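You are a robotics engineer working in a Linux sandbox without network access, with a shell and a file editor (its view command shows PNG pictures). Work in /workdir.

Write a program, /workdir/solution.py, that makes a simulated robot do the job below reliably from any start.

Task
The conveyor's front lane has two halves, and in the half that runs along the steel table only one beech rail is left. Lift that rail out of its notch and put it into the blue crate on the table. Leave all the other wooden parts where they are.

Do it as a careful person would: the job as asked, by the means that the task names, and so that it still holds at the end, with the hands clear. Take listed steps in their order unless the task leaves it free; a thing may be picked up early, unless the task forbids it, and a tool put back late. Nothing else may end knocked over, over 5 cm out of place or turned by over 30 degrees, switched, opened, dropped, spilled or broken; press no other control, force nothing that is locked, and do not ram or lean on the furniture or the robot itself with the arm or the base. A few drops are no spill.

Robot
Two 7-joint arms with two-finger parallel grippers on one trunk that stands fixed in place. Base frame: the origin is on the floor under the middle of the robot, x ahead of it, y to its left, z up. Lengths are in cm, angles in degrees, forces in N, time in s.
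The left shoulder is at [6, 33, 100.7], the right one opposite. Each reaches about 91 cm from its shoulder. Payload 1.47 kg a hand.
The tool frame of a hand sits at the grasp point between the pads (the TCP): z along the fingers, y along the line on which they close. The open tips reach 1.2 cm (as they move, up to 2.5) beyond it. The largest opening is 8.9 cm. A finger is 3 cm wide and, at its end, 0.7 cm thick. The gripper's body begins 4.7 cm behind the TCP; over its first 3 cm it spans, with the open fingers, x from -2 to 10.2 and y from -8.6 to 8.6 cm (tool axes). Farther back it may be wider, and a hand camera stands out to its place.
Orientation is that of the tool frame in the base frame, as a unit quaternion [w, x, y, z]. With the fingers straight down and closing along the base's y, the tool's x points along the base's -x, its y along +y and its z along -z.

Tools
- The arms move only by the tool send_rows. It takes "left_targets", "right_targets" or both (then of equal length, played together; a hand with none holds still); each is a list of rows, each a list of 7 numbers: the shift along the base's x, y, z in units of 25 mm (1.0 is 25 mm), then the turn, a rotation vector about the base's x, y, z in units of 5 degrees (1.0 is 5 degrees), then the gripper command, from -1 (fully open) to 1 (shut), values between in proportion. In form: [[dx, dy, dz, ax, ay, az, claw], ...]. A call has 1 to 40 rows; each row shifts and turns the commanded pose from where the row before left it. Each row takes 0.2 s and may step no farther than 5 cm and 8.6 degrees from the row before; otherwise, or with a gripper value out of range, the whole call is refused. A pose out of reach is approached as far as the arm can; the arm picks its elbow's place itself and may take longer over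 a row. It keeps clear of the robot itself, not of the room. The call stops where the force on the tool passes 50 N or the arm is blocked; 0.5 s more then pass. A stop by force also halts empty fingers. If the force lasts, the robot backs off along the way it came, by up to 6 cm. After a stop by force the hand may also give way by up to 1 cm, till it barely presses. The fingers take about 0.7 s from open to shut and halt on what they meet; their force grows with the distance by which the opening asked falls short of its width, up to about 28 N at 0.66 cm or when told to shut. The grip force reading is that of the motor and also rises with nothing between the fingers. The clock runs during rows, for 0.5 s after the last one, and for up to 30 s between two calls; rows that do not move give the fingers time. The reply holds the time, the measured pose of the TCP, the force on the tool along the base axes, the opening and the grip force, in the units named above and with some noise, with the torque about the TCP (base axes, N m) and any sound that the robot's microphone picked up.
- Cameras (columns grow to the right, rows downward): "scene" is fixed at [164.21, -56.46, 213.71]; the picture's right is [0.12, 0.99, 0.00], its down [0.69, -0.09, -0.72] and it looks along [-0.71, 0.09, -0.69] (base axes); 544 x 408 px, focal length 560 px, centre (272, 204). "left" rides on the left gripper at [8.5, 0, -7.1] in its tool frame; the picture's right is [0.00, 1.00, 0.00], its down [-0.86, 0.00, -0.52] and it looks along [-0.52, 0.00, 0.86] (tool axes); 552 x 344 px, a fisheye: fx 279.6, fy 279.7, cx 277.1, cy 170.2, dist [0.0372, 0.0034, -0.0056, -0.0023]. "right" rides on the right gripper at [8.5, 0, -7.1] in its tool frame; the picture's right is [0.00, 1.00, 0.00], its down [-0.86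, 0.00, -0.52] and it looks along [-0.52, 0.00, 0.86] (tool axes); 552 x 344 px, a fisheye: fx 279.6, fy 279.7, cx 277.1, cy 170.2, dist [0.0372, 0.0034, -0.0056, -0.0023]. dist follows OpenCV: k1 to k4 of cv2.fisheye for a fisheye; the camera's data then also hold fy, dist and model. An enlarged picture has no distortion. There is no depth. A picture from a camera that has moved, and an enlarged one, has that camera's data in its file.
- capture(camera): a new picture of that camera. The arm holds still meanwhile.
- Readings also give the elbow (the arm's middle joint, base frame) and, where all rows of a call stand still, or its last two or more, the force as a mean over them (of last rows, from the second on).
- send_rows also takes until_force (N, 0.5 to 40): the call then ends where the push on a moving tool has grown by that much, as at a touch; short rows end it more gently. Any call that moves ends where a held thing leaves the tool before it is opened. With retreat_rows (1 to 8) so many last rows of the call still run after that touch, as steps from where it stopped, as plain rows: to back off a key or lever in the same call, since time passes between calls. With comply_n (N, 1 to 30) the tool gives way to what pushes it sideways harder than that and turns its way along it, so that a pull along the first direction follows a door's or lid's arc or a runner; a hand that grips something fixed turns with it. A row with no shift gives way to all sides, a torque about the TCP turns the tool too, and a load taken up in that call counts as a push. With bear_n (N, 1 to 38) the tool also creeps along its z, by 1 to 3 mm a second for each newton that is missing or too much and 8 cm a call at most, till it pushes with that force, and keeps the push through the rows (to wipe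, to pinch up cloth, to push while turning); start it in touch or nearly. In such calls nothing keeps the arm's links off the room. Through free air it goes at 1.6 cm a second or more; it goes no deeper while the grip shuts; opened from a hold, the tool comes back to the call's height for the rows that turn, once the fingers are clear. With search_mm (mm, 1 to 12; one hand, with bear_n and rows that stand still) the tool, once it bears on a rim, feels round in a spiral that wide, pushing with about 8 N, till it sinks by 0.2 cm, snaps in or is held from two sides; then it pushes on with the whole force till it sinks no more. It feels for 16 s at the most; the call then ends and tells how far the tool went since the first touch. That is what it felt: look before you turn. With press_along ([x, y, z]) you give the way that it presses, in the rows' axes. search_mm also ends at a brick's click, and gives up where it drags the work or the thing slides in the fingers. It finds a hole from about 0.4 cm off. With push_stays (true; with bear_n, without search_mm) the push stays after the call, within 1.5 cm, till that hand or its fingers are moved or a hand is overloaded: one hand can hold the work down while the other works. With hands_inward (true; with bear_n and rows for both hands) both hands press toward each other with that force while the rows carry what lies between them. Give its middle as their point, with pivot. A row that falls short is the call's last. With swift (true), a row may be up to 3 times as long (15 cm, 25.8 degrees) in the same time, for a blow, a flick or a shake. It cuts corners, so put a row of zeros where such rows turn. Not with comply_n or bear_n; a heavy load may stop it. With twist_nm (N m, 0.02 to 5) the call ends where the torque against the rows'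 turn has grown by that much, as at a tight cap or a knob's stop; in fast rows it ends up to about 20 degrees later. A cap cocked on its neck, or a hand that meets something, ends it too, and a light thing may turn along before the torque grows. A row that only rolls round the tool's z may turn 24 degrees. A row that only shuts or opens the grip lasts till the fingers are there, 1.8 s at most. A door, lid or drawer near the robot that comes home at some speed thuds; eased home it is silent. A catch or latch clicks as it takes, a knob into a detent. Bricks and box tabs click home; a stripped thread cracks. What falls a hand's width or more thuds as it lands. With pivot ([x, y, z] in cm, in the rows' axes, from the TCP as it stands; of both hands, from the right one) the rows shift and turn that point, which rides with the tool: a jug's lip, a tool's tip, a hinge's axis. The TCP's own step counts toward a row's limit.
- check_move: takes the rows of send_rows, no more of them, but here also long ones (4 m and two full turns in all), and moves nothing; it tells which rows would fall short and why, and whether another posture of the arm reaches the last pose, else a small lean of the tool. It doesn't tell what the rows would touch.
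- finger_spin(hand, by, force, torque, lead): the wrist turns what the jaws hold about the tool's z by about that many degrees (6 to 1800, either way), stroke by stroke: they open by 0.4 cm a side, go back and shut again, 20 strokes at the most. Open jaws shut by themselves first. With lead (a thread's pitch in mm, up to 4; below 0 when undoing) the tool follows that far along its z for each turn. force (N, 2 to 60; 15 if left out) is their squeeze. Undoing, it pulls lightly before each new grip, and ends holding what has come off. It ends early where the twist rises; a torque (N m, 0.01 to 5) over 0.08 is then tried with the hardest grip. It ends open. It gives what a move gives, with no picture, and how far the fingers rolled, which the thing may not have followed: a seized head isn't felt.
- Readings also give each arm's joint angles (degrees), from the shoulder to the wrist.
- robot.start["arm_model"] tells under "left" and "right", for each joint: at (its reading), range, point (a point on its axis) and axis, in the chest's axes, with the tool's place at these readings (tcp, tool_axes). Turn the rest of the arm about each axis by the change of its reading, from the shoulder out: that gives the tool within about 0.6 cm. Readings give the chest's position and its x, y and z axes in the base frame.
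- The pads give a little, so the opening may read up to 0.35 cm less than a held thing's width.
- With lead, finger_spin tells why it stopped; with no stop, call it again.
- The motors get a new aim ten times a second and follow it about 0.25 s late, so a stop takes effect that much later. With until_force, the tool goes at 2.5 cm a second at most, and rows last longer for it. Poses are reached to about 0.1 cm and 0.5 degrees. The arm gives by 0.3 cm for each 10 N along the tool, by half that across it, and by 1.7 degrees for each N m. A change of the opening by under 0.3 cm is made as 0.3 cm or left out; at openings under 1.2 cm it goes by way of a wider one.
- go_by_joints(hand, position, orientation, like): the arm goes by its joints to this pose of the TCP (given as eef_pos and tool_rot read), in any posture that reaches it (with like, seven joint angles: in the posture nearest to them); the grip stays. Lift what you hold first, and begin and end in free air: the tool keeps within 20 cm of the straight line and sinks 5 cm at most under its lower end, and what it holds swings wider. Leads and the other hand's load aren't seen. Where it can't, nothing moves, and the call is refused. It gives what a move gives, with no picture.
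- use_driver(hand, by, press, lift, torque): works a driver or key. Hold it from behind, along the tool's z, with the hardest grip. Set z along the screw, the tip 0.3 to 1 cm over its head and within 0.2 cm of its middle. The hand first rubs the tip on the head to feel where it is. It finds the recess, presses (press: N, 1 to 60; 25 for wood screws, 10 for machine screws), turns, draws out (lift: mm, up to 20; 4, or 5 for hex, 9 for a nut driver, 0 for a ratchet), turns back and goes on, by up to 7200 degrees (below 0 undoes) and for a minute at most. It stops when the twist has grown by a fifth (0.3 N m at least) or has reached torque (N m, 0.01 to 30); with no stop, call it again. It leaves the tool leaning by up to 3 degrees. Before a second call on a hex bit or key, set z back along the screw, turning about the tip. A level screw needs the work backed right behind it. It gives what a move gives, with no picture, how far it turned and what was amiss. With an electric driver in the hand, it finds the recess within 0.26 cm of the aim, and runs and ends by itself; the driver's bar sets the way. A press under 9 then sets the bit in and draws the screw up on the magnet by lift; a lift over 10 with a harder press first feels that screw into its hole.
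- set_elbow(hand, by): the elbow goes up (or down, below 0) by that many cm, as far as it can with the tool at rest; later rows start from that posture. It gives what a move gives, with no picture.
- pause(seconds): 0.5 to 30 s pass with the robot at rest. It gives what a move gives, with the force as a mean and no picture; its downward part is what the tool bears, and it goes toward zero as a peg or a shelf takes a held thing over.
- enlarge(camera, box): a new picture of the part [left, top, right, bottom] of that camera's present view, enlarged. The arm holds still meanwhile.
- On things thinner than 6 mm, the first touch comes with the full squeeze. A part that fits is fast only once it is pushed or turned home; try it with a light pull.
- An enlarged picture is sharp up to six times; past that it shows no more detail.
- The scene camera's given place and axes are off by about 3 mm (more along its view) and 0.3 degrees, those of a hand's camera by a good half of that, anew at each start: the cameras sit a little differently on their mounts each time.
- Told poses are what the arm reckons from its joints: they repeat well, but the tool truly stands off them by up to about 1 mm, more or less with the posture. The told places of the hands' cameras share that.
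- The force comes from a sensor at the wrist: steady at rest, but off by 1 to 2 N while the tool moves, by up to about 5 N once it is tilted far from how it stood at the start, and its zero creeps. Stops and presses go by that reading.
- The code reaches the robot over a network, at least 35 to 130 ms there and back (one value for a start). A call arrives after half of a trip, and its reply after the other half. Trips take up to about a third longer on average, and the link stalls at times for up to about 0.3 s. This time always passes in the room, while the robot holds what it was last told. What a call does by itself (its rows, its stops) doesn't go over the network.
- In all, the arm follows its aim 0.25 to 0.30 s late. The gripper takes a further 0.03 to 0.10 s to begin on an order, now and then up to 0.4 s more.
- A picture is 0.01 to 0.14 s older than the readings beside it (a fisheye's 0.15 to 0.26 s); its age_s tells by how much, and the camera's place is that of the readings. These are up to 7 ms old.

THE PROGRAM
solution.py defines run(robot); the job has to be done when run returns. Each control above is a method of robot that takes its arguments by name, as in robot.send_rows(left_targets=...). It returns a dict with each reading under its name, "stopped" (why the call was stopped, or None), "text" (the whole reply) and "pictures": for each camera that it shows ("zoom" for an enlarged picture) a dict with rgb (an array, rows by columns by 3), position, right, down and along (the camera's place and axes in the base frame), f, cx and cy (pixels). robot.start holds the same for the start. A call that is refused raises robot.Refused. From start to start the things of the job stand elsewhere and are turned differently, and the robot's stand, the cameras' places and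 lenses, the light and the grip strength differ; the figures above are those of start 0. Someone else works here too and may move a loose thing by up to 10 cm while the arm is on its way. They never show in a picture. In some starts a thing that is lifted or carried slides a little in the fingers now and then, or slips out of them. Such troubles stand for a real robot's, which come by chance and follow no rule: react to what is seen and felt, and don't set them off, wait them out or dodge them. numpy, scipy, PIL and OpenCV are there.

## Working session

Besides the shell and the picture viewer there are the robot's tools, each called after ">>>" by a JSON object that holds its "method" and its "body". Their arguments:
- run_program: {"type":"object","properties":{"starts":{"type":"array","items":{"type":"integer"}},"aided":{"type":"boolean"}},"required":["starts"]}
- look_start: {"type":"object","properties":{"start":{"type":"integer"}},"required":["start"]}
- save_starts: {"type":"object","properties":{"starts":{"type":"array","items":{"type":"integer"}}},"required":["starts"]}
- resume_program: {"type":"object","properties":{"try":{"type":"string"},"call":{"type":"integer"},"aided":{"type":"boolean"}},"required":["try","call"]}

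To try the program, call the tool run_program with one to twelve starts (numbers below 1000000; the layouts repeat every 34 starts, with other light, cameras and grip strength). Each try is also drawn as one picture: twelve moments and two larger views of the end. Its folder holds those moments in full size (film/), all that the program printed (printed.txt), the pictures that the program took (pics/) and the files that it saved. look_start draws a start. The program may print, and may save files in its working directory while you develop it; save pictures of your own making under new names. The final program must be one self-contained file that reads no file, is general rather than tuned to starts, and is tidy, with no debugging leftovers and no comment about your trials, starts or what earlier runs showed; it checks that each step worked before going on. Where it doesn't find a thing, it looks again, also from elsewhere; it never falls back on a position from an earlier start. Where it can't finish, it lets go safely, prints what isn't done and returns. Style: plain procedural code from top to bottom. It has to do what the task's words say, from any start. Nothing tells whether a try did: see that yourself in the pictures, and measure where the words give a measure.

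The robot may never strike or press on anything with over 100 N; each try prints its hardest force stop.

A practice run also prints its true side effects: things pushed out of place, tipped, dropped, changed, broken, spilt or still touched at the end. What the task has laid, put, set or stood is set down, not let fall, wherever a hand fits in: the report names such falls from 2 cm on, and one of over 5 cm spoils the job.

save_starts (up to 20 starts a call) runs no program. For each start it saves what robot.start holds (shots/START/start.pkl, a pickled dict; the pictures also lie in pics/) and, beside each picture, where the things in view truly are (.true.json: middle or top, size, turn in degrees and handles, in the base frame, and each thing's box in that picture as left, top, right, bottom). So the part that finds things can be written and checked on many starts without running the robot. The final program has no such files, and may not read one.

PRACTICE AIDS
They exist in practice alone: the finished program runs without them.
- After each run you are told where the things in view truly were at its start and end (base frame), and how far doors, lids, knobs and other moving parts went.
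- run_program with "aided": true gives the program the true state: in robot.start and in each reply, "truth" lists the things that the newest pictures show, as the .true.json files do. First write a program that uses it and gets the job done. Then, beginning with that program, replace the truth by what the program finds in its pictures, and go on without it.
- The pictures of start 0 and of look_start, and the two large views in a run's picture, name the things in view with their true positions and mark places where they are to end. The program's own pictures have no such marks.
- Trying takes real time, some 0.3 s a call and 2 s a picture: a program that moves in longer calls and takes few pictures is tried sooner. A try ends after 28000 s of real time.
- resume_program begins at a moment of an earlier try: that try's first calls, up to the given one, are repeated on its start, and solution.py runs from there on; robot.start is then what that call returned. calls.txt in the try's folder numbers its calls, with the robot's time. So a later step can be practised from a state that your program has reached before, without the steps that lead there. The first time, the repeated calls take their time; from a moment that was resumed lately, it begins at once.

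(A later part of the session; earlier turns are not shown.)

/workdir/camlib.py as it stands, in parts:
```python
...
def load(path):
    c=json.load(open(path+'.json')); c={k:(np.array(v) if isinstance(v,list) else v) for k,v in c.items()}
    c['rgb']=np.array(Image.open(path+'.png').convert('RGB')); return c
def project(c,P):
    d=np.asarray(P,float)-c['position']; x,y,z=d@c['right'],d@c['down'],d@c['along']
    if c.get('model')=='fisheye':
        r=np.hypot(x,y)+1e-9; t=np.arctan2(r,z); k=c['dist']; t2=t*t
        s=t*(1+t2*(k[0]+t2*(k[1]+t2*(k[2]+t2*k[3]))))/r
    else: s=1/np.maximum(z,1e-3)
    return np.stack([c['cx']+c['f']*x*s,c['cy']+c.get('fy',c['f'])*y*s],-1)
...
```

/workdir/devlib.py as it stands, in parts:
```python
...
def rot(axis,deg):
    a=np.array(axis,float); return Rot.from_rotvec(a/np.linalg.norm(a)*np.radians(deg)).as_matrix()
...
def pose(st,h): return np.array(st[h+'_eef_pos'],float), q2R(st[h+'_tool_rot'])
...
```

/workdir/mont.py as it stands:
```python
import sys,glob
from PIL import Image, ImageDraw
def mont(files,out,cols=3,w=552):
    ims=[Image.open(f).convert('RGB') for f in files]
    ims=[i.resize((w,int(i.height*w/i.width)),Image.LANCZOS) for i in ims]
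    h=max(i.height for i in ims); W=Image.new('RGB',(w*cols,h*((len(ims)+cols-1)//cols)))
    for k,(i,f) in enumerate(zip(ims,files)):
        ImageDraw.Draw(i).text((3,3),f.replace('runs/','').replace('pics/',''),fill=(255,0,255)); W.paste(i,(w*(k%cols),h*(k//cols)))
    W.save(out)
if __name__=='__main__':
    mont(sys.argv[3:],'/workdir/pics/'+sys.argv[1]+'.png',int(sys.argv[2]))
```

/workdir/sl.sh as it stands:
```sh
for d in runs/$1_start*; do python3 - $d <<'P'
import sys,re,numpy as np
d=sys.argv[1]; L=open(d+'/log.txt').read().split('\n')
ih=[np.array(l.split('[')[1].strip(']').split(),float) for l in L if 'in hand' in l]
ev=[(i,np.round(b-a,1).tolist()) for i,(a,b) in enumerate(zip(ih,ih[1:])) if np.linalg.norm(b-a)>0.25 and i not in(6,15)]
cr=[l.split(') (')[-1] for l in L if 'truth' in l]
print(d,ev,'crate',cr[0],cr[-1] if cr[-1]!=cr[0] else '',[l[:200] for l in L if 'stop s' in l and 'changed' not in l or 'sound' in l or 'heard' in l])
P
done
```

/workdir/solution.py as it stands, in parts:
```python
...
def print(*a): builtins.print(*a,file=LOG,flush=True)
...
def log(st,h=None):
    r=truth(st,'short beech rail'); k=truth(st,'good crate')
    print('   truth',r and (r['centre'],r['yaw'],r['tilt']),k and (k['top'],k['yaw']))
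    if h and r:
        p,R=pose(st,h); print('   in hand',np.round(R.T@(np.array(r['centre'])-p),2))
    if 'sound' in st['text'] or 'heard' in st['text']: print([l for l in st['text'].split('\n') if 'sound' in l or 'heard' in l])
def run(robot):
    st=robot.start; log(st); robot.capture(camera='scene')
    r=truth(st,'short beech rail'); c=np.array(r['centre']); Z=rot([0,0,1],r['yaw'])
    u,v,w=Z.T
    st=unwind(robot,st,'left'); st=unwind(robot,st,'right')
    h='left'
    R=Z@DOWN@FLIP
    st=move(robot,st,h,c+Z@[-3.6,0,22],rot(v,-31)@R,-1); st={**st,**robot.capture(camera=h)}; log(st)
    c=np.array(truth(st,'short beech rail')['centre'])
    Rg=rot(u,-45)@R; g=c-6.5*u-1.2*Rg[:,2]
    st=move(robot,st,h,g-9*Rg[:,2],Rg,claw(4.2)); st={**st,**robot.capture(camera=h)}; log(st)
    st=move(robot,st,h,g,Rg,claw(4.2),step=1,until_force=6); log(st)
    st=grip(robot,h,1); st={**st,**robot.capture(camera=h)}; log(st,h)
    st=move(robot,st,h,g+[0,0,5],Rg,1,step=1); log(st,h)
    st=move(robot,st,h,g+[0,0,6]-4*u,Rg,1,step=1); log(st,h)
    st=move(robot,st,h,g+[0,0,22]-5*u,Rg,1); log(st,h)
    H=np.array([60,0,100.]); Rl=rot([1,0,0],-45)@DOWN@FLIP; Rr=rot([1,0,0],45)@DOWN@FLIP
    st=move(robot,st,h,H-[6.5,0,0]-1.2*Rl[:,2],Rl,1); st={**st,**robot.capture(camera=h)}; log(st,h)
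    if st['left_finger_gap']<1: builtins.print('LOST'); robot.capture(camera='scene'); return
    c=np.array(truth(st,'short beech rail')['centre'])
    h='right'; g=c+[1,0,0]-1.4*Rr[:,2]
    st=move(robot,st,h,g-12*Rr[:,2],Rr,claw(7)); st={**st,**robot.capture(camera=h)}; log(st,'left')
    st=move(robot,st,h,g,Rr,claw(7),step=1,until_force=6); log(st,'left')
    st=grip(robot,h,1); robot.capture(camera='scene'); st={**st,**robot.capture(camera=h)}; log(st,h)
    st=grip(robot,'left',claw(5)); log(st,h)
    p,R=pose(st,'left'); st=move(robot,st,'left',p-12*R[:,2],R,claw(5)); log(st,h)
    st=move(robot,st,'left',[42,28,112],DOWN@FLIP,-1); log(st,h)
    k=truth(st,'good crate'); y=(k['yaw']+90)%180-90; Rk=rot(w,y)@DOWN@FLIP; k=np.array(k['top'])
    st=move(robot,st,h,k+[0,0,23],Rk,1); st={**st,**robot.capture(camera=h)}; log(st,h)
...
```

```bash
cd /workdir; bash sl.sh 008
```

```text
runs/008_start13 [(2, [0.1, -0.1, 0.4]), (10, [1.3, -1.4, 21.0]), (11, [-1.0, -0.0, -1.1]), (12, [0.1, 0.1, -17.2]), (13, [-0.1, 0.1, -0.7]), (14, [0.0, -0.8, -0.0])] crate [57.6, -34.2, 75.2], 45.0)  ['move right [ 57.6 -34.2  98.2] err [ 0.   -0.03  0.18] 0.3 stop stopped in row 12 (right hand): the held thing left the tool; the commanded pose is now the measured one F [0.1, 0.3, 0.5] gap 1.15 3.4 ']
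runs/008_start14 [] crate [66.9, -30.1, 75.2], 57.0)  []
runs/008_start15 [(4, [0.1, -0.0, 0.4]), (12, [0.0, -0.0, 0.6])] crate [74.3, -25.1, 75.2], 24.0)  []
runs/008_start16 [] crate [71.8, -22.2, 75.2], 45.0)  []
runs/008_start17 [(3, [0.1, 0.1, 1.5])] crate [71.8, -18.4, 75.2], -139.0)  []
runs/008_start18 [(0, [-0.0, 0.1, 0.4]), (1, [0.0, -0.1, 1.2]), (3, [0.0, 0.0, 0.4]), (7, [-0.0, 0.2, 0.1]), (11, [0.6, -0.1, 19.4]), (12, [0.0, 0.0, -17.1]), (13, [0.1, 0.0, -0.8]), (14, [-0.0, -0.9, 0.0])] crate [59.2, -37.5, 75.2], -147.0)  ['move right [ 60.  -37.   97.2] err [ 0.03 -0.    0.07] 0.2 stop stopped in row 1 (right hand): the held thing left the tool; the commanded pose is now the measured one F [0.2, -0.1, 0.0] gap 0.0 3.5 q', "['heard: thud']"]
runs/008_start19 [] crate [55.3, -36.0, 75.2], -116.0)  []
runs/008_start20 [] crate [37.6, -65.3, 75.2], 178.0)  []
runs/008_start21 [] crate [60.5, -36.5, 75.2], 31.0)  []
runs/008_start22 [] crate [64.3, -33.7, 75.2], 42.0)  []
runs/008_start23 [] crate [58.1, -41.1, 75.2], -39.0)  []
runs/008_start24 [(2, [0.0, 0.1, 0.4]), (12, [0.0, -0.0, 2.7])] crate [50.6, -43.0, 75.2], 48.0)  ['move right [ 51.3 -42.3  76.7] err [0.   0.01 3.49] 0.2 stop stopped in row 1 (right hand): the held thing left the tool; the commanded pose is now the measured one F [0.0, -0.3, 0.0] gap 0.69 3.8 q [']
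```

```bash
cd /workdir; for s in 13 18 24; do echo == $s; grep -vE '^grip' runs/008_start$s/log.txt | sed -E 's/ q \[.*\] t/ t/; s/the commanded pose.* F / F /; s/\) \(\[.*//' | tr -s ' ' | tr -d '\n' | sed 's/move/\n/g' | tail -n +4 | cut -c1-330; echo; done; sed -n 22,30p runs/008_start13/calls.txt
```

```text
== 13
 left [57.2 31.9 73.6] err [-0. -0.11 -0.09] 0.1 stop None F [0.0, 0.0, 0.4] gap 4.16 0.1 t 14.8 truth ([62.4, 35.9, 72.8], 45.0, 45 truth ([62.4, 35.9, 72.8], 45.0, 45 in hand [6.57 0.03 1.12]
 left [57.2 31.9 78.6] err [-0.13 -0. 0.06] 0.2 stop None F [-0.2, 0.3, -1.5] gap 1.79 20.8 t 18.4 truth ([62.3, 36.0, 77.9], 45.0, 45 in hand [6.6 0.01 1.14]
 left [54.4 29.1 79.6] err [0.13 0. 0.03] 0.5 stop None F [0.0, 0.2, -1.4] gap 1.79 20.7 t 20.0 truth ([59.8, 33.1, 78.9], 45.0, 45 in hand [6.59 0.07 1.13]
 left [53.7 28.4 95.6] err [-0.02 0.05 0. ] 0.3 stop None F [-0.1, 0.1, -1.5] gap 1.79 21.0 t 22.0 truth ([59.1, 32.4, 94.6], 43.0, 45 in hand [ 6.66 -0.01 1.49]
 left [ 53.5 0.8 100.8] err [ 0.04 -0.07 -0.03] 0.2 stop None F [-0.7, 0.8, -1.3] gap 1.79 20.4 t 24.6 truth ([60.1, -0.3, 99.8], -2.0, 45 in hand [6.56 0.02 1.49]
 right [ 61.1 -9.8 109.3] err [ 0.05 -0.04 0.03] 0.2 stop None F [0.4, 0.4, 0.4] gap 7.01 0.0 t 27.1 truth ([60.1, -0.3, 99.8], -2.0, 45 in hand [ 6.58 -0. 1.54]
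 right [ 61.1 -1.3 100.8] err [-0.07 0.09 -0.1 ] 0.3 stop None F [0.8, -0.1, 0.2] gap 7.01 0.0 t 32.6 truth ([60.1, -0.3, 99.8], -2.0, 45 in hand [ 6.58 -0.01 1.53] truth ([60.2, -0.3, 99.9], -2.0, 45 in hand [-0.84 -0.09 1.21] truth ([60.2, -0.3, 99.8], 0.0, 45 in hand [-0.87 -0.04 1.24]
 left [ 53.5 9.2 109.3] err [-0.04 0.05 0. ] 0.0 stop None F [-0.3, 0.0, 0.0] gap 4.96 0.2 t 37.5 truth ([60.2, -0.3, 99.8], 0.0, 45 in hand [-0.88 -0.04 1.25]
 left [ 42 28 112] err [0. 0.02 0.11] 0.4 stop None F [-0.1, 0.2, -0.2] gap 8.83 0.1 t 39.8 truth ([60.2, -0.3, 99.8], 0.0, 45 in hand [-0.87 -0.03 1.23]
 right [ 57.6 -34.2 98.2] err [ 0. -0.03 0.18] 0.3 stop stopped in row 12 (right hand): the held thing left the tool; F [0.1, 0.3, 0.5] gap 1.15 3.4 t 42.9 truth ([57.0, -32.9, 76.1], 38.0, 0 in hand [ 0.39 -1.42 22.28]
 right [ 58.3 -33.5 97.2] err [ 0.07 -0.04 0.07] 0.1 stop None F [0.2, 0.1, 0.0] gap 0.0 16.9 t 43.8 truth ([57.0, -32.9, 76.1], 38.0, 0 in hand [-0.57 -1.44 21.17]
 right [ 58.3 -33.5 80.2] err [-0.04 -0.08 -0.14] 0.1 stop None F [0.2, 0.0, 0.5] gap 0.0 17.1 t 46.2 truth ([57.0, -32.9, 76.1], 38.0, 0 in hand [-0.42 -1.37 3.96]
 right [ 58.3 -33.5 76.7] err [-0.03 0.04 2.67] 0.1 stop stopped in row 5 (right hand): the force on the tool changed by as much as was asked; F [0.2, 0.7, 0.6] gap 0.0 16.0 t 47.8 truth ([57.0, -32.9, 76.1], 38.0, 0 in hand [-0.51 -1.29 3.27] truth ([56.4, -32.3, 76.1], 38.0, 0 in hand [-0.49 -2.13 3.25]
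 right [ 57.6 -34.2 97.2] err [-0.02 0.01 -0.01] 0.1 stop None F [0.5, 0.3, 0.0] gap 6.46 0.0 t 51.3 truth ([56.4, -32.3, 76.1], 38.0, 0 in hand [ 0.54 -2.15 21.09]

== 18
 left [57.2 24.9 73.6] err [-0. 0.08 0.03] 0.4 stop None F [0.5, 0.3, 0.6] gap 4.16 0.0 t 14.8 truth ([62.4, 28.9, 72.8], 45.0, 45 truth ([62.4, 28.9, 72.8], 45.0, 45 in hand [ 6.46 -0.06 1.24]
 left [57.2 24.9 78.6] err [-0.09 0.09 -0.06] 0.4 stop None F [0.5, 0.2, -1.1] gap 1.79 28.0 t 18.4 truth ([62.5, 28.7, 77.4], 43.0, 45 in hand [6.44 0.03 1.66]
 left [54.4 22.1 79.6] err [ 0.04 0.04 -0.01] 0.2 stop None F [0.5, 0.6, -0.8] gap 1.79 27.9 t 20.1 truth ([60.4, 25.3, 77.6], 36.0, 45 in hand [ 6.47 -0.05 2.86]
 left [53.7 21.4 95.6] err [-0.08 -0.02 -0.02] 0.3 stop None F [0.5, 0.4, -1.1] gap 1.79 27.5 t 22.1 truth ([59.6, 24.5, 93.6], 36.0, 45 in hand [ 6.48 -0.04 2.86]
 left [ 53.5 0.8 100.8] err [ 0.02 -0.04 -0.01] 0.3 stop None F [0.6, -0.2, -1.1] gap 1.79 27.6 t 24.5 truth ([60.0, -1.5, 98.5], -11.0, 45 in hand [6.48 0. 3.29]
 right [ 61. -11. 108.] err [-0.08 0.15 0.02] 0.3 stop None F [-0.2, -1.0, -0.3] gap 6.99 0.1 t 28.1 truth ([60.0, -1.4, 98.5], -11.0, 45 in hand [ 6.49 -0.03 3.26]
 right [61. -2.5 99.5] err [ 0.07 -0.07 0. ] 0.3 stop None F [-0.1, -0.9, -0.5] gap 6.99 0.0 t 34.5 truth ([60.0, -1.4, 98.5], -11.0, 45 in hand [ 6.49 -0.03 3.26] truth ([60.0, -1.3, 98.5], -10.0, 46 in hand [-1.09 -0.11 1.58] truth ([60.0, -1.4, 98.1], 2.0, 44 in hand [-1.1 0.12 1.7 ]
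 left [ 53.6 9.3 109.3] err [-0.02 -0.03 0.05] 0.2 stop None F [0.4, 0.1, 0.1] gap 5.04 0.0 t 39.9 truth ([60.0, -1.4, 98.1], 2.0, 44 in hand [-1.1 0.12 1.7 ]
 left [ 42 28 112] err [0.02 0.04 0.01] 0.2 stop None F [-0.2, 0.0, 0.0] gap 8.88 0.1 t 42.3 truth ([60.0, -1.4, 98.1], 2.0, 45 in hand [-1.1 0.12 1.7 ]
 right [ 59.2 -37.5 98.2] err [-0.04 0.04 -0.05] 0.2 stop None F [-0.2, 0.2, -0.1] gap 4.2 26.8 t 45.6 truth ([58.2, -38.1, 96.4], 33.0, 3 in hand [-1.15 0.02 1.75]
 right [ 60. -37. 97.2] err [ 0.03 -0. 0.07] 0.2 stop stopped in row 1 (right hand): the held thing left the tool; F [0.2, -0.1, 0.0] gap 0.0 3.5 t 46.9 truth ([59.6, -37.2, 76.1], 33.0, 0 in hand [-0.55 -0.11 21.17]['heard: thud']
 right [ 60. -37. 80.2] err [ 0.05 -0.01 -0.02] 0.2 stop None F [-0.3, 0.0, 0.3] gap 0.0 20.9 t 49.4 truth ([59.6, -37.2, 76.1], 33.0, 0 in hand [-0.53 -0.08 4.08]
 right [ 60. -37. 76.7] err [ 0.02 -0.03 2.72] 0.2 stop stopped in row 5 (right hand): the force on the tool changed by as much as was asked; F [0.3, -0.1, 0.2] gap 0.0 21.7 t 51.0 truth ([59.7, -37.2, 76.1], 33.0, 0 in hand [-0.41 -0.03 3.32] truth ([59.2, -36.4, 76.1], 30.0, 0 in hand [-0.45 -0.89 3.33]
 right [ 59.2 -37.5 97.2] err [ 0. -0.03 0.01] 0.4 stop None F [-0.3, 0.2, -0.2] gap 6.47 0.0 t 54.8 truth ([59.2, -36.4, 76.1], 30.0, 0 in hand [ 0.64 -0.85 21.11]

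== 24
 left [53.7 28.4 73.6] err [-0.06 0.04 -0.07] 0.2 stop None F [-0.2, 0.2, 0.1] gap 4.2 0.0 t 14.3 truth ([58.9, 32.4, 72.8], 45.0, 45 truth ([58.9, 32.4, 72.8], 45.0, 45 in hand [6.53 0.01 1.14]
 left [53.7 28.4 78.6] err [-0.09 0.07 -0.05] 0.3 stop None F [0.1, 0.2, -1.4] gap 1.8 27.5 t 17.8 truth ([58.8, 32.5, 77.8], 45.0, 45 in hand [6.52 0.03 1.12]
 left [50.9 25.6 79.6] err [-0.02 -0.02 0.03] 0.3 stop None F [-0.2, 0.1, -1.3] gap 1.8 28.6 t 19.4 truth ([56.0, 29.6, 78.9], 45.0, 45 in hand [ 6.49 -0.02 1.12]
 left [50.2 24.9 95.6] err [-0.03 -0.02 -0.03] 0.5 stop None F [-0.1, 0.3, -1.5] gap 1.8 27.8 t 21.4 truth ([55.5, 28.7, 94.6], 43.0, 45 in hand [6.51 0.06 1.48]
 left [ 53.5 0.8 100.8] err [-0.01 -0.01 -0.08] 0.4 stop None F [-0.2, 0.2, -1.4] gap 1.8 28.1 t 23.8 truth ([60.0, -0.2, 99.8], -2.0, 44 in hand [6.51 0.04 1.42]
 right [ 61. -9.7 109.3] err [-0.05 0.02 0.02] 0.0 stop None F [-0.5, -0.9, -0.4] gap 6.99 0.0 t 26.8 truth ([60.0, -0.2, 99.8], -2.0, 44 in hand [6.54 0.03 1.46]
 right [ 61. -1.2 100.8] err [-0.04 -0.02 0.01] 0.2 stop None F [-0.4, -0.4, 0.0] gap 6.99 0.1 t 32.3 truth ([60.0, -0.2, 99.8], -2.0, 44 in hand [6.53 0.02 1.45] truth ([60.1, -0.2, 99.8], -1.0, 45 in hand [-0.9 0.03 1.45] truth ([60.0, -0.2, 99.7], 0.0, 45 in hand [-0.96 0.07 1.48]
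 left [ 53.5 9.4 109.2] err [0.05 0.03 0.02] 0.0 stop None F [-0.2, -0.1, -0.3] gap 5.04 0.1 t 37.2 truth ([60.0, -0.2, 99.7], 0.0, 45 in hand [-0.97 0.04 1.46]
 left [ 42 28 112] err [-0.02 0.01 0.05] 0.2 stop None F [-0.5, -0.2, -0.1] gap 8.88 0.3 t 39.6 truth ([60.0, -0.2, 99.7], 0.0, 45 in hand [-0.97 0.05 1.44]
 right [ 50.6 -43. 98.2] err [-0.07 -0.07 0.03] 0.4 stop None F [-0.1, -0.2, -0.5] gap 4.2 26.8 t 43.4 truth ([49.9, -43.8, 96.8], 47.0, 0 in hand [-0.97 0.02 1.43]
 right [ 51.3 -42.3 97.2] err [0.11 0.03 0.02] 0.2 stop None F [-0.2, -0.5, -0.1] gap 4.2 27.3 t 44.2 truth ([50.7, -43.0, 95.8], 48.0, 0 in hand [-1.03 0.01 1.42]
 right [ 51.3 -42.3 80.2] err [ 0. -0.01 0.02] 0.2 stop None F [-0.2, 0.1, 0.4] gap 4.17 0.8 t 46.6 truth ([50.6, -43.0, 76.1], 48.0, 0 in hand [-0.99 -0.02 4.12]
 right [ 51.3 -42.3 76.7] err [0. 0.01 3.49] 0.2 stop stopped in row 1 (right hand): the held thing left the tool; F [0.0, -0.3, 0.0] gap 0.69 3.8 t 47.1 truth ([50.6, -43.0, 76.1], 48.0, 0 in hand [-1. -0.01 4.09] truth ([50.6, -43.0, 76.1], 48.0, 0 in hand [-1. 0. 4.09]
 right [ 50.6 -43. 97.2] err [-0.03 0.07 0.01] 0.2 stop None F [-0.2, -0.4, -0.4] gap 6.51 0.0 t 50.5 truth ([50.6, -43.0, 76.1], 48.0, 0 in hand [-1.000e-02 3.000e-02 2.111e+01]

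22 35.9 s send_rows
23 37.5 s send_rows
24 39.8 s send_rows
25 42.9 s send_rows
26 42.9 s capture
27 43.8 s send_rows
28 46.2 s send_rows
29 47.8 s send_rows
30 49.4 s send_rows
```

View /workdir/runs/008_start13/film.png

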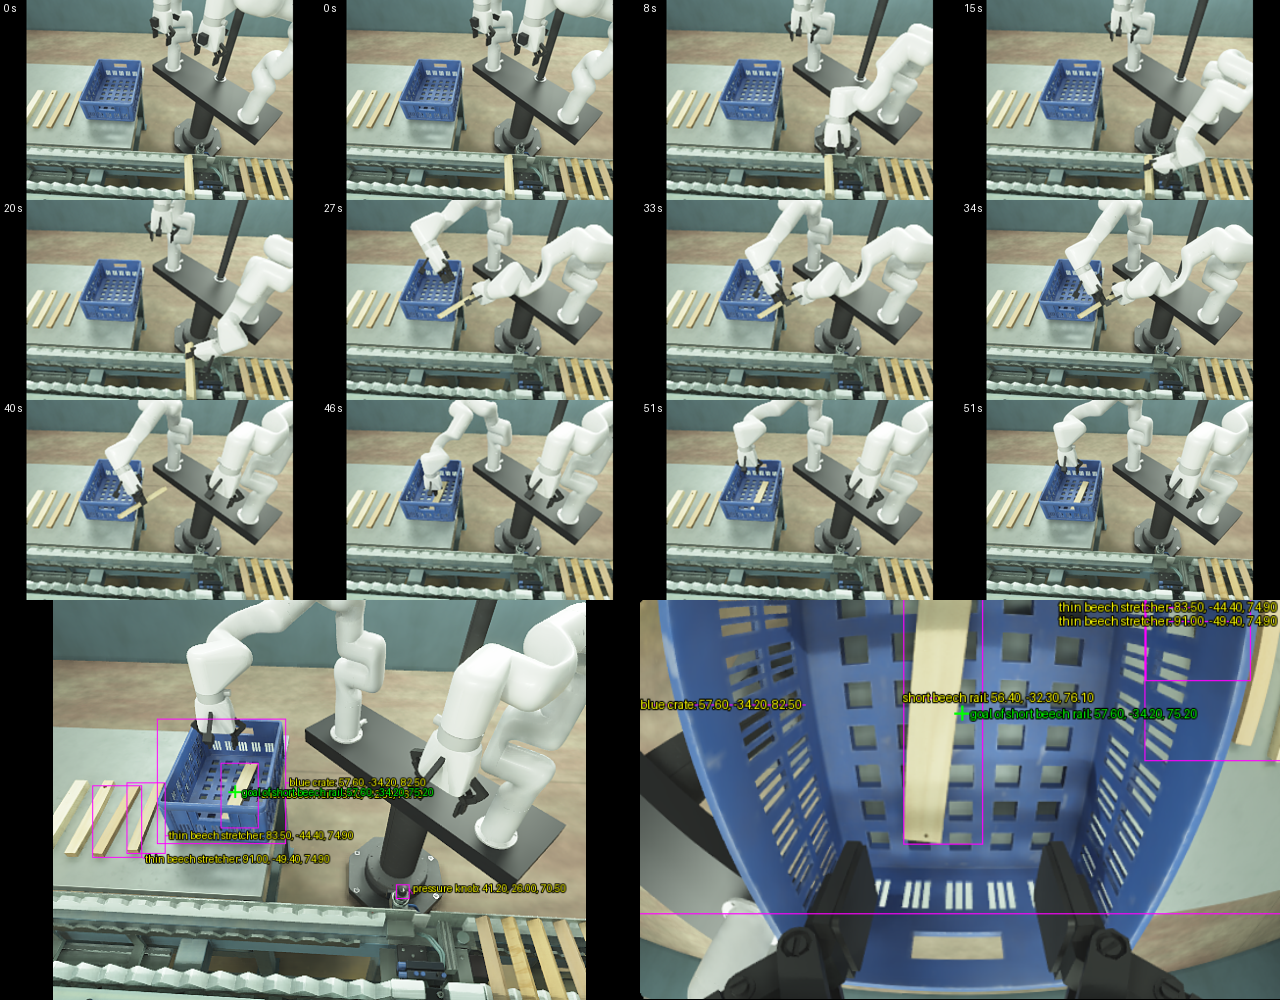

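```bash
cd /workdir; python3 - <<'E'
s=open('solution.py').read()
s=s.replace("g=c+[1,0,0]-1.4*Rr[:,2]","g=c+[0.5,0,0]-0.3*Rr[:,2]").replace("1.2*Rg[:,2]","0.8*Rg[:,2]")
open('solution.py','w').write(s)
E
```

```text
(no output)
```

>>> {"method": "run_program", "body": {"starts": [13,18,24,25,26,27,28,29,30,31,32,33], "aided": true}}

```text
start 13: the program ran to its end; ended at 53 s after 32 calls; force stops 0; side effects: none; picture: runs/009_start13/film.png
truly, at the start (base frame, cm): short beech rail middle [62.4, 35.9, 72.8], turned 45.0 degrees; good crate top [57.6, -34.2, 75.2], turned 45.0 degrees
truly, at the end (base frame, cm): short beech rail middle [58.0, -33.7, 76.1], turned 45.0 degrees; good crate top [57.6, -34.2, 75.2], turned 45.0 degrees; blue crate middle [57.6, -34.2, 82.5], turned 45.0 degrees; thin beech stretcher middle [83.5, -44.4, 74.9], turned 47.0 degrees; pressure knob middle [41.2, 26.0, 70.5], turned to 1440.0 degrees (shut 0.0, open 1440.0); thin beech stretcher middle [91.0, -49.4, 74.9], turned 44.0 degrees
truly, parts that move: pressure knob turns from 0 (shut) to 1440 (open) degrees: 1440 at the start, 1440 to 1440 on the way, 1440 at the end

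start 18: the program ran to its end; ended at 56 s after 32 calls; force stops 0; side effects: brace b on the floor; picture: runs/009_start18/film.png
truly, at the start (base frame, cm): short beech rail middle [62.4, 28.9, 72.8], turned 45.0 degrees; good crate top [59.2, -37.5, 75.2], turned -147.0 degrees; pressure knob middle [41.1, 19.0, 70.5], turned to 1440.0 degrees (shut 0.0, open 1440.0)
truly, at the end (base frame, cm): short beech rail middle [46.6, -38.3, 0.9], turned -33.0 degrees; good crate top [59.2, -37.5, 75.2], turned -147.0 degrees; blue crate middle [59.2, -37.5, 82.5], turned -147.0 degrees; thin beech stretcher middle [83.6, -51.5, 74.9], turned 48.0 degrees; pressure knob middle [41.1, 19.0, 70.5], turned to 1440.0 degrees (shut 0.0, open 1440.0); thin beech stretcher middle [91.1, -56.4, 74.9], turned 44.0 degrees; thin beech stretcher middle [42.5, 48.8, 72.5], turned 45.0 degrees
truly, parts that move: pressure knob turns from 0 (shut) to 1440 (open) degrees: 1440 at the start, 1440 to 1440 on the way, 1440 at the end

start 24: the program ran to its end; ended at 54 s after 32 calls; force stops 0; side effects: none; picture: runs/009_start24/film.png
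truly, at the start (base frame, cm): short beech rail middle [58.9, 32.4, 72.8], turned 45.0 degrees; good crate top [50.6, -43.0, 75.2], turned 48.0 degrees
truly, at the end (base frame, cm): short beech rail middle [51.0, -42.5, 76.1], turned 48.0 degrees; good crate top [50.6, -43.0, 75.2], turned 48.0 degrees; blue crate middle [50.6, -43.0, 82.5], turned 48.0 degrees; thin beech stretcher middle [80.0, -47.9, 74.9], turned 48.0 degrees; pressure knob middle [37.6, 22.5, 70.5], turned to 1440.0 degrees (shut 0.0, open 1440.0); thin beech stretcher middle [87.5, -52.9, 74.9], turned 44.0 degrees
truly, parts that move: pressure knob turns from 0 (shut) to 1440 (open) degrees: 1440 at the start, 1440 to 1440 on the way, 1440 at the end

start 25: the program ran to its end; ended at 55 s after 32 calls; force stops 0; side effects: none; picture: runs/009_start25/film.png
truly, at the start (base frame, cm): short beech rail middle [62.4, 28.9, 72.8], turned 45.0 degrees; good crate top [68.2, -36.5, 75.2], turned 44.0 degrees; pressure knob middle [41.1, 19.0, 70.5], turned to 1440.0 degrees (shut 0.0, open 1440.0)
truly, at the end (base frame, cm): short beech rail middle [68.7, -36.0, 76.1], turned 44.0 degrees; good crate top [68.2, -36.5, 75.2], turned 44.0 degrees; blue crate middle [68.2, -36.5, 82.5], turned 44.0 degrees; thin beech stretcher middle [83.6, -51.5, 74.9], turned 48.0 degrees; thin beech stretcher middle [91.1, -56.4, 74.9], turned 44.0 degrees; pressure knob middle [41.1, 19.0, 70.5], turned to 1440.0 degrees (shut 0.0, open 1440.0); thin beech stretcher middle [42.5, 48.8, 72.5], turned 45.0 degrees; curved beech slat middle [96.7, -63.0, 75.0], turned 47.0 degrees
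truly, parts that move: pressure knob turns from 0 (shut) to 1440 (open) degrees: 1440 at the start, 1440 to 1440 on the way, 1440 at the end

start 26: the program ran to its end; ended at 54 s after 32 calls; force stops 0; side effects: none; picture: runs/009_start26/film.png
truly, at the start (base frame, cm): short beech rail middle [62.4, 35.9, 72.8], turned 45.0 degrees; good crate top [68.3, -23.9, 75.2], turned -136.0 degrees
truly, at the end (base frame, cm): short beech rail middle [68.6, -23.7, 76.1], turned 44.0 degrees; good crate top [68.3, -23.9, 75.2], turned -136.0 degrees; blue crate middle [68.3, -23.9, 82.5], turned -136.0 degrees; thin beech stretcher middle [83.5, -44.4, 74.9], turned 47.0 degrees; thin beech stretcher middle [91.0, -49.4, 74.9], turned 44.0 degrees; pressure knob middle [41.2, 26.0, 70.5], turned to 1440.0 degrees (shut 0.0, open 1440.0)
truly, parts that move: pressure knob turns from 0 (shut) to 1440 (open) degrees: 1440 at the start, 1440 to 1440 on the way, 1440 at the end; walking beam slides from 0 (shut) to 67 (open) mm: 0 at the start, 0 to 0 on the way, 0 at the end

start 27: the program ran to its end; ended at 53 s after 32 calls; force stops 0; side effects: none; picture: runs/009_start27/film.png
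truly, at the start (base frame, cm): short beech rail middle [58.9, 32.4, 72.8], turned 45.0 degrees; good crate top [52.9, -35.8, 75.2], turned 44.0 degrees
truly, at the end (base frame, cm): short beech rail middle [53.2, -35.4, 76.1], turned 44.0 degrees; good crate top [52.9, -35.8, 75.2], turned 44.0 degrees; blue crate middle [52.9, -35.8, 82.5], turned 44.0 degrees; thin beech stretcher middle [80.0, -47.9, 74.9], turned 48.0 degrees; pressure knob middle [37.6, 22.5, 70.5], turned to 1440.0 degrees (shut 0.0, open 1440.0); thin beech stretcher middle [87.5, -52.9, 74.9], turned 44.0 degrees
truly, parts that move: pressure knob turns from 0 (shut) to 1440 (open) degrees: 1440 at the start, 1440 to 1440 on the way, 1440 at the end

start 28: the program ran to its end; ended at 53 s after 32 calls; force stops 0; side effects: none; picture: runs/009_start28/film.png
truly, at the start (base frame, cm): short beech rail middle [62.4, 35.9, 72.8], turned 45.0 degrees; good crate top [70.5, -21.5, 75.2], turned -39.0 degrees
truly, at the end (base frame, cm): short beech rail middle [70.8, -21.8, 76.1], turned -39.0 degrees; good crate top [70.5, -21.5, 75.2], turned -39.0 degrees; blue crate middle [70.5, -21.5, 82.5], turned -39.0 degrees; thin beech stretcher middle [83.6, -44.4, 74.9], turned 48.0 degrees; thin beech stretcher middle [91.1, -49.4, 74.9], turned 44.0 degrees; pressure knob middle [41.1, 26.0, 70.5], turned to 1440.0 degrees (shut 0.0, open 1440.0)
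truly, parts that move: pressure knob turns from 0 (shut) to 1440 (open) degrees: 1440 at the start, 1440 to 1440 on the way, 1440 at the end; walking beam slides from 0 (shut) to 67 (open) mm: 0 at the start, 0 to 0 on the way, 0 at the end

start 29: the program ran to its end; ended at 55 s after 32 calls; force stops 0; side effects: none; picture: runs/009_start29/film.png
truly, at the start (base frame, cm): short beech rail middle [62.4, 35.9, 72.8], turned 45.0 degrees; good crate top [57.9, -32.6, 75.2], turned 42.0 degrees; blue crate middle [57.9, -32.6, 82.5], turned 42.0 degrees
truly, at the end (base frame, cm): short beech rail middle [58.3, -32.3, 76.1], turned 41.0 degrees; good crate top [57.9, -32.6, 75.2], turned 42.0 degrees; blue crate middle [57.9, -32.6, 82.5], turned 42.0 degrees; thin beech stretcher middle [83.6, -44.4, 74.9], turned 48.0 degrees; pressure knob middle [41.1, 26.0, 70.5], turned to 1440.0 degrees (shut 0.0, open 1440.0); thin beech stretcher middle [91.1, -49.4, 74.9], turned 44.0 degrees
truly, parts that move: pressure knob turns from 0 (shut) to 1440 (open) degrees: 1440 at the start, 1440 to 1440 on the way, 1440 at the end

start 30: the program ran to its end; ended at 53 s after 32 calls; force stops 0; side effects: none; picture: runs/009_start30/film.png
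truly, at the start (base frame, cm): short beech rail middle [58.9, 32.4, 72.8], turned 45.0 degrees; good crate top [69.4, -23.7, 75.2], turned 41.0 degrees; pressure knob middle [37.6, 22.5, 70.5], turned to 1440.0 degrees (shut 0.0, open 1440.0)
truly, at the end (base frame, cm): short beech rail middle [69.7, -23.4, 76.1], turned 42.0 degrees; good crate top [69.4, -23.7, 75.2], turned 41.0 degrees; blue crate middle [69.4, -23.7, 82.5], turned 41.0 degrees; thin beech stretcher middle [80.0, -47.9, 74.9], turned 48.0 degrees; thin beech stretcher middle [87.5, -52.9, 74.9], turned 44.0 degrees; pressure knob middle [37.6, 22.5, 70.5], turned to 1440.0 degrees (shut 0.0, open 1440.0)
truly, parts that move: pressure knob turns from 0 (shut) to 1440 (open) degrees: 1440 at the start, 1440 to 1440 on the way, 1440 at the end; walking beam slides from 0 (shut) to 67 (open) mm: 0 at the start, 0 to 0 on the way, 0 at the end

start 31: the program ran to its end; ended at 53 s after 32 calls; force stops 0; side effects: none; picture: runs/009_start31/film.png
truly, at the start (base frame, cm): short beech rail middle [62.4, 35.9, 72.8], turned 45.0 degrees; good crate top [58.3, -38.7, 75.2], turned 56.0 degrees
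truly, at the end (base frame, cm): short beech rail middle [58.5, -38.5, 76.1], turned 56.0 degrees; good crate top [58.3, -38.7, 75.2], turned 56.0 degrees; blue crate middle [58.3, -38.7, 82.5], turned 56.0 degrees; thin beech stretcher middle [83.6, -44.4, 74.9], turned 48.0 degrees; thin beech stretcher middle [91.1, -49.4, 74.9], turned 44.0 degrees; pressure knob middle [41.1, 26.0, 70.5], turned to 1440.0 degrees (shut 0.0, open 1440.0)
truly, parts that move: pressure knob turns from 0 (shut) to 1440 (open) degrees: 1440 at the start, 1440 to 1440 on the way, 1440 at the end

start 32: the program ran to its end; ended at 51 s after 32 calls; force stops 0; side effects: none; picture: runs/009_start32/film.png
truly, at the start (base frame, cm): short beech rail middle [62.4, 28.9, 72.8], turned 45.0 degrees; good crate top [69.3, -29.5, 75.2], turned 65.0 degrees
truly, at the end (base frame, cm): short beech rail middle [69.5, -29.3, 76.1], turned 65.0 degrees; good crate top [69.3, -29.5, 75.2], turned 65.0 degrees; blue crate middle [69.3, -29.5, 82.5], turned 65.0 degrees; thin beech stretcher middle [83.6, -51.5, 74.9], turned 48.0 degrees; thin beech stretcher middle [91.1, -56.4, 74.9], turned 44.0 degrees; pressure knob middle [41.1, 19.0, 70.5], turned to 1440.0 degrees (shut 0.0, open 1440.0); thin beech stretcher middle [42.5, 48.8, 72.5], turned 45.0 degrees
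truly, parts that move: pressure knob turns from 0 (shut) to 1440 (open) degrees: 1440 at the start, 1440 to 1440 on the way, 1440 at the end; walking beam slides from 0 (shut) to 67 (open) mm: 0 at the start, 0 to 0 on the way, 0 at the end

start 33: the program ran to its end; ended at 53 s after 32 calls; force stops 0; side effects: none; picture: runs/009_start33/film.png
truly, at the start (base frame, cm): short beech rail middle [69.5, 35.9, 72.8], turned 45.0 degrees; good crate top [69.3, -26.8, 75.2], turned -126.0 degrees
truly, at the end (base frame, cm): short beech rail middle [70.6, -27.1, 76.1], turned 50.0 degrees; good crate top [69.3, -26.8, 75.2], turned -126.0 degrees; blue crate middle [69.3, -26.8, 82.5], turned -126.0 degrees; thin beech stretcher middle [90.6, -44.4, 74.9], turned 48.0 degrees; pressure knob middle [48.2, 26.0, 70.5], turned to 1440.0 degrees (shut 0.0, open 1440.0); thin beech stretcher middle [98.1, -49.3, 74.9], turned 44.0 degrees
truly, parts that move: pressure knob turns from 0 (shut) to 1440 (open) degrees: 1440 at the start, 1440 to 1440 on the way, 1440 at the end
```

```bash
cd /workdir; bash sl.sh 009 | cut -c1-330
```

```text
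runs/009_start13 [(0, [0.1, 0.0, 0.4]), (2, [-0.0, -0.0, 0.4]), (14, [0.0, 0.0, 1.1])] crate [57.6, -34.2, 75.2], 45.0)  []
runs/009_start18 [(0, [0.0, 0.1, 1.5]), (2, [-2.7, 0.1, 5.3]), (3, [-0.4, -0.1, 0.7]), (7, [-10.6, 90.0, 41.9]), (10, [-0.4, -96.1, 52.0]), (11, [-0.4, 0.0, -0.9]), (12, [-0.3, -0.6, -17.0]), (13, [0.1, 0.1, -2.6]), (14, [0.0, 0.4, 0.0])] crate [59.2, -37.5, 75.2], -147.0)  ["['heard: thud, thud']"]
runs/009_start24 [(0, [0.0, 0.0, 0.8]), (3, [0.0, 0.0, 0.5]), (14, [0.1, -0.1, 1.1])] crate [50.6, -43.0, 75.2], 48.0)  []
runs/009_start25 [(0, [0.0, 0.0, 0.8]), (12, [0.0, 0.1, 0.6]), (14, [-0.0, 0.0, 0.6])] crate [68.2, -36.5, 75.2], 44.0)  []
runs/009_start26 [(14, [0.0, 0.0, 1.3])] crate [68.3, -23.9, 75.2], -136.0)  []
runs/009_start27 [(3, [0.0, 0.0, 0.4]), (14, [-0.1, -0.1, 1.2])] crate [52.9, -35.8, 75.2], 44.0)  []
runs/009_start28 [(14, [0.1, 0.1, 1.2])] crate [70.5, -21.5, 75.2], -39.0)  []
runs/009_start29 [(14, [-0.1, 0.2, 1.0])] crate [57.9, -32.6, 75.2], 42.0)  []
runs/009_start30 [(14, [-0.0, -0.1, 1.1])] crate [69.4, -23.7, 75.2], 41.0)  []
runs/009_start31 [(3, [0.1, 0.1, 0.4]), (10, [-0.2, 0.1, 0.9])] crate [58.3, -38.7, 75.2], 56.0)  []
runs/009_start32 [(10, [-0.3, -0.1, 0.1]), (14, [0.0, 0.0, 1.2])] crate [69.3, -29.5, 75.2], 65.0)  []
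runs/009_start33 [(10, [-0.0, -0.1, 0.3]), (12, [0.1, -0.2, 3.5]), (13, [-0.0, -0.1, -0.6]), (14, [-0.0, 1.5, 0.0])] crate [69.3, -26.8, 75.2], -126.0)  ['move right [ 69.9 -26.   80.2] err [-0.06  0.03  0.02] 0.3 stop stopped in row 9 (right hand): the held thing left the tool; the commanded pose is now the measured one F [0.3,
```

```bash
cd /workdir; cat > lg.sh <<'E'
grep -vE '^grip' $1/log.txt | sed -E 's/ q \[.*\] t/ t/; s/the commanded pose.* F / F /; s/\) \(\[.*//' | tr -s ' ' | tr -d '\n' | sed 's/move/\n/g' | sed -n "$2" | cut -c1-300; echo
E
bash lg.sh runs/009_start18 4,11p; bash lg.sh runs/009_start33 12,15p; python3 mont.py a 3 $(ls runs/009_start18/pics/*.png | grep -v 000_ | sed -n 4,6p)
```

```text
 left [57.4 24.7 73.4] err [-0.1 0.08 -0.01] 0.3 stop None F [0.6, 0.2, 0.5] gap 4.16 0.0 t 14.8 truth ([62.4, 28.9, 72.8], 45.0, 45 truth ([62.4, 28.9, 72.8], 45.0, 45 in hand [ 6.5 -0.07 0.86]
 left [57.4 24.7 78.4] err [-0.08 0.06 -0.14] 0.3 stop None F [0.4, 0.4, -1.1] gap 1.79 27.9 t 18.3 truth ([63.1, 28.2, 76.6], 37.0, 45 in hand [6.52 0.03 2.31]
 left [54.6 21.9 79.4] err [ 0.03 -0.05 0.03] 0.2 stop None F [0.7, -0.2, -0.8] gap 1.79 28.0 t 19.9 truth ([60.4, 25.3, 77.7], 37.0, 45 in hand [ 6.54 -0.05 2.38]
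 left [53.9 21.2 95.4] err [-0.01 -0.06 -0.02] 0.4 stop None F [0.6, -0.3, -1.6] gap 1.79 21.6 t 21.9 truth ([60.4, 19.9, 90.0], -2.0, 44 in hand [3.81 0.06 7.64]
 left [ 53.5 0.8 100.8] err [0.1 0.19 0.02] 0.3 stop None F [0.6, 0.1, -1.2] gap 1.79 27.6 t 24.0 truth ([57.1, -4.8, 95.0], -49.0, 45 in hand [ 3.46 -0.02 8.3 ]
 right [ 57.6 -13.5 103.7] err [-0.05 0.08 0.1 ] 0.3 stop None F [-0.2, -0.9, -0.3] gap 6.99 0.0 t 27.6 truth ([57.1, -4.8, 95.1], -49.0, 45 in hand [3.54 0.01 8.22]
 right [57.6 -5. 95.2] err [-0.06 -1.37 1.39] 0.6 stop stopped in row 13 (right hand): the force on the tool changed by as much as was asked; F [-0.1, -1.7, -0.3] gap 6.99 0.4 t 33.0 truth ([57.2, -4.3, 94.7], -48.0, 46 in hand [ 3.51 -0.09 8.18] truth ([57.2, -4.2, 94.5], -48.0, 47 in hand [-0.37 0
 left [ 53.5 9.6 109.1] err [ 0.03 -0.01 0.22] 1.0 stop None F [0.6, 0.2, 0.1] gap 5.04 0.1 t 39.3 truth ([46.6, -38.3, 0.9], -33.0, 180 in hand [-11.01 90.14 45.27]

 left [ 42 28 112] err [-0.03 0.03 -0.01] 0.4 stop None F [-0.2, 0.0, 0.1] gap 8.85 0.0 t 41.5 truth ([60.0, 0.3, 100.1], 0.0, 45 in hand [-0.49 0.1 0.3 ]
 right [ 69.3 -26.8 98.2] err [ 0.03 -0.11 0.04] 0.1 stop None F [0.1, 0.1, -0.1] gap 4.14 21.7 t 44.1 truth ([69.0, -27.3, 97.6], 54.0, 0 in hand [-0.51 -0.04 0.64]
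 right [ 69.9 -26. 97.2] err [ 0.02 -0.02 0.03] 0.3 stop None F [-0.2, 0.1, -0.1] gap 4.14 22.2 t 45.0 truth ([69.6, -26.5, 96.6], 54.0, 0 in hand [-0.58 0.04 0.63]
 right [ 69.9 -26. 80.2] err [-0.06 0.03 0.02] 0.3 stop stopped in row 9 (right hand): the held thing left the tool; F [0.3, -0.1, 0.0] gap 0.0 17.5 t 47.7 truth ([69.4, -26.2, 76.1], 52.0, 0 in hand [-0.45 -0.21 4.12]
```

View /workdir/pics/a.png

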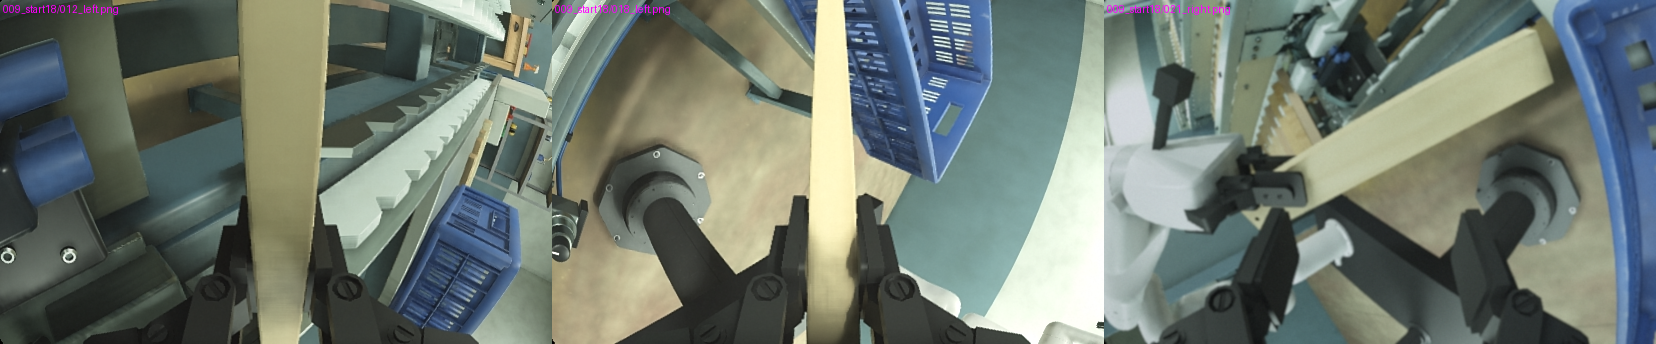

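```bash
cd /workdir; cat > t3.py <<'E'
from camlib import *; from devlib import rot
import pickle,json
import matplotlib; matplotlib.use('Agg')
E
python3 -c "import matplotlib" 2>&1 | tail -1
cat > t3.py <<'E'
from camlib import *; from devlib import rot
import pickle,json
def lane(s):
    t=json.load(open(f'shots/{s}/pics/000_scene.true.json'))['things'][0]
    return rot([0,0,1],t['yaw']),np.array(t['centre'])
def samp(c,P):
    px=project(c,P); h,w=c['rgb'].shape[:2]; ok=(px[:,0]>0)&(px[:,0]<w-1)&(px[:,1]>0)&(px[:,1]<h-1)
    px=np.round(px[ok]).astype(int); return c['rgb'][px[:,1],px[:,0]].astype(float)
for s in range(0,34,2):
    Z,o=lane(s); out=f'{s:2d}'
    for cam in ['scene','left','right']:
        c=load(f'shots/{s}/pics/000_{cam}')
        a=np.median(samp(c,o+np.linspace(-12,2,20)[:,None]*Z[:,0]+[0,0,1]),0)
        im=c['rgb'].reshape(-1,3).astype(float)
        L=im.mean(1); br=im[(L>np.percentile(L,85))]
        out+=f' | {a.astype(int)} mean{im.mean(0).astype(int)} br{np.median(br,0).astype(int)}'
    print(out)
E
python3 t3.py
```

```text
ModuleNotFoundError: No module named 'matplotlib'
 0 | [225 227 183] mean[131 145 134] br[209 226 217] | [227 222 184] mean[101 106  90] br[195 191 161] | [231 228 203] mean[116 126 116] br[215 222 205]
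 2 | [233 232 187] mean[133 145 131] br[208 223 209] | [255 255 228] mean[132 142 127] br[235 243 219] | [227 225 185] mean[108 119 109] br[171 190 175]
 4 | [239 233 177] mean[132 139 123] br[214 225 204] | [216 203 156] mean[96 98 84] br[167 168 145] | [227 227 180] mean[101 110 104] br[162 180 169]
 6 | [211 205 166] mean[110 122 116] br[186 198 187] | [237 241 205] mean[113 127 118] br[202 214 201] | [234 236 194] mean[103 116 110] br[158 183 173]
 8 | [213 209 165] mean[114 122 110] br[205 211 189] | [213 214 180] mean[ 99 110 101] br[188 192 175] | [223 220 173] mean[ 98 107  96] br[156 175 156]
10 | [206 207 169] mean[112 124 124] br[185 204 198] | [235 236 196] mean[111 125 119] br[200 214 201] | [187 194 160] mean[84 98 97] br[141 164 161]
12 | [255 255 234] mean[136 149 136] br[254 255 243] | [247 238 213] mean[122 126 108] br[216 216 182] | [255 255 238] mean[146 152 130] br[232 240 207]
14 | [231 229 199] mean[127 138 135] br[213 224 218] | [244 240 194] mean[119 127 111] br[205 210 183] | [226 225 179] mean[104 113 101] br[157 176 158]
16 | [215 218 184] mean[109 123 121] br[197 214 204] | [218 223 197] mean[101 115 115] br[178 193 191] | [226 230 194] mean[101 115 113] br[151 178 176]
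18 | [252 252 216] mean[144 157 149] br[236 251 238] | [255 255 223] mean[144 154 137] br[251 254 232] | [204 208 176] mean[100 114 109] br[164 184 176]
20 | [219 220 183] mean[112 126 123] br[201 216 207] | [201 209 169] mean[ 92 104  92] br[168 179 153] | [226 223 180] mean[ 99 109 103] br[181 191 171]
22 | [217 221 179] mean[113 125 119] br[196 213 200] | [236 233 198] mean[112 121 110] br[216 217 193] | [254 254 215] mean[113 125 117] br[186 207 190]
24 | [242 239 203] mean[127 137 129] br[216 222 206] | [221 220 189] mean[108 117 106] br[199 205 188] | [209 209 172] mean[ 93 102  96] br[168 183 171]
26 | [222 221 179] mean[113 124 119] br[190 204 196] | [205 203 162] mean[ 96 104  95] br[169 177 162] | [219 214 168] mean[ 98 106 101] br[154 169 158]
28 | [208 203 158] mean[120 128 113] br[195 208 191] | [229 226 178] mean[105 116 102] br[183 194 174] | [228 220 167] mean[105 113 100] br[169 184 164]
30 | [241 237 206] mean[107 119 123] br[208 211 206] | [244 232 192] mean[105 111 105] br[193 192 182] | [221 212 176] mean[ 98 107 105] br[173 185 180]
32 | [221 217 170] mean[110 122 116] br[182 198 183] | [229 223 180] mean[111 121 109] br[197 206 185] | [194 207 175] mean[ 88 105 104] br[137 167 165]
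```

```bash
cd /workdir; cat > t4.py <<'E'
from camlib import *
import sys
def balance(rgb):
    im=cv2.GaussianBlur(rgb.astype(np.float32),(0,0),1.5).reshape(-1,3)+1
    L=im.mean(1); ok=(L>np.median(L))&(im.max(1)<245)
    ch=np.log(im[ok]/im[ok][:,1:2]); m=np.zeros(3)
    for r in (0.15,0.1,0.07,0.07):
        w=np.exp(-((ch-m)**2).sum(1)/(2*r*r)); m=w@ch/w.sum()
    return np.exp(m)
rows=[]
for f in sys.argv[1:]:
    c=load(f); cam=f.split('_')[-1]
    g=balance(load(f.rsplit('/',1)[0]+'/000_'+cam)['rgb']); print(f,np.round(g,2),np.round(balance(c['rgb']),2))
    im=cv2.GaussianBlur(c['rgb'].astype(np.float32),(0,0),0.8)/g
    R,G,B=im.transpose(2,0,1); L=im.mean(2)
    warm=np.clip((np.minimum(R,G+12)-B-8)/24,0,1)
    yel=np.clip((G-B)/(R-B+1e-3),0,1)
    br=np.clip((L/np.percentile(c['rgb'].mean(2),70)-0.9)/0.5,0,1)
    t=np.hstack([c['rgb'],np.dstack([warm*255]*3),np.dstack([warm*br*255]*3)]).astype(np.uint8)
    rows.append(cv2.resize(t,(1380,int(t.shape[0]*1380/t.shape[1])),interpolation=cv2.INTER_AREA))
Image.fromarray(np.vstack(rows)).save('pics/a.png')
E
python3 t4.py shots/27/pics/000_scene shots/12/pics/000_left shots/30/pics/000_right runs/009_start18/pics/006_left runs/009_start18/pics/021_right
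```

```text
shots/27/pics/000_scene [1.01 1.   0.84] [1.01 1.   0.84]
shots/12/pics/000_left [0.94 1.   0.88] [0.94 1.   0.88]
shots/30/pics/000_right [0.9  1.   0.97] [0.9  1.   0.97]
runs/009_start18/pics/006_left [0.92 1.   0.88] [0.88 1.   0.9 ]
runs/009_start18/pics/021_right [0.87 1.   0.94] [0.95 1.   0.87]
```

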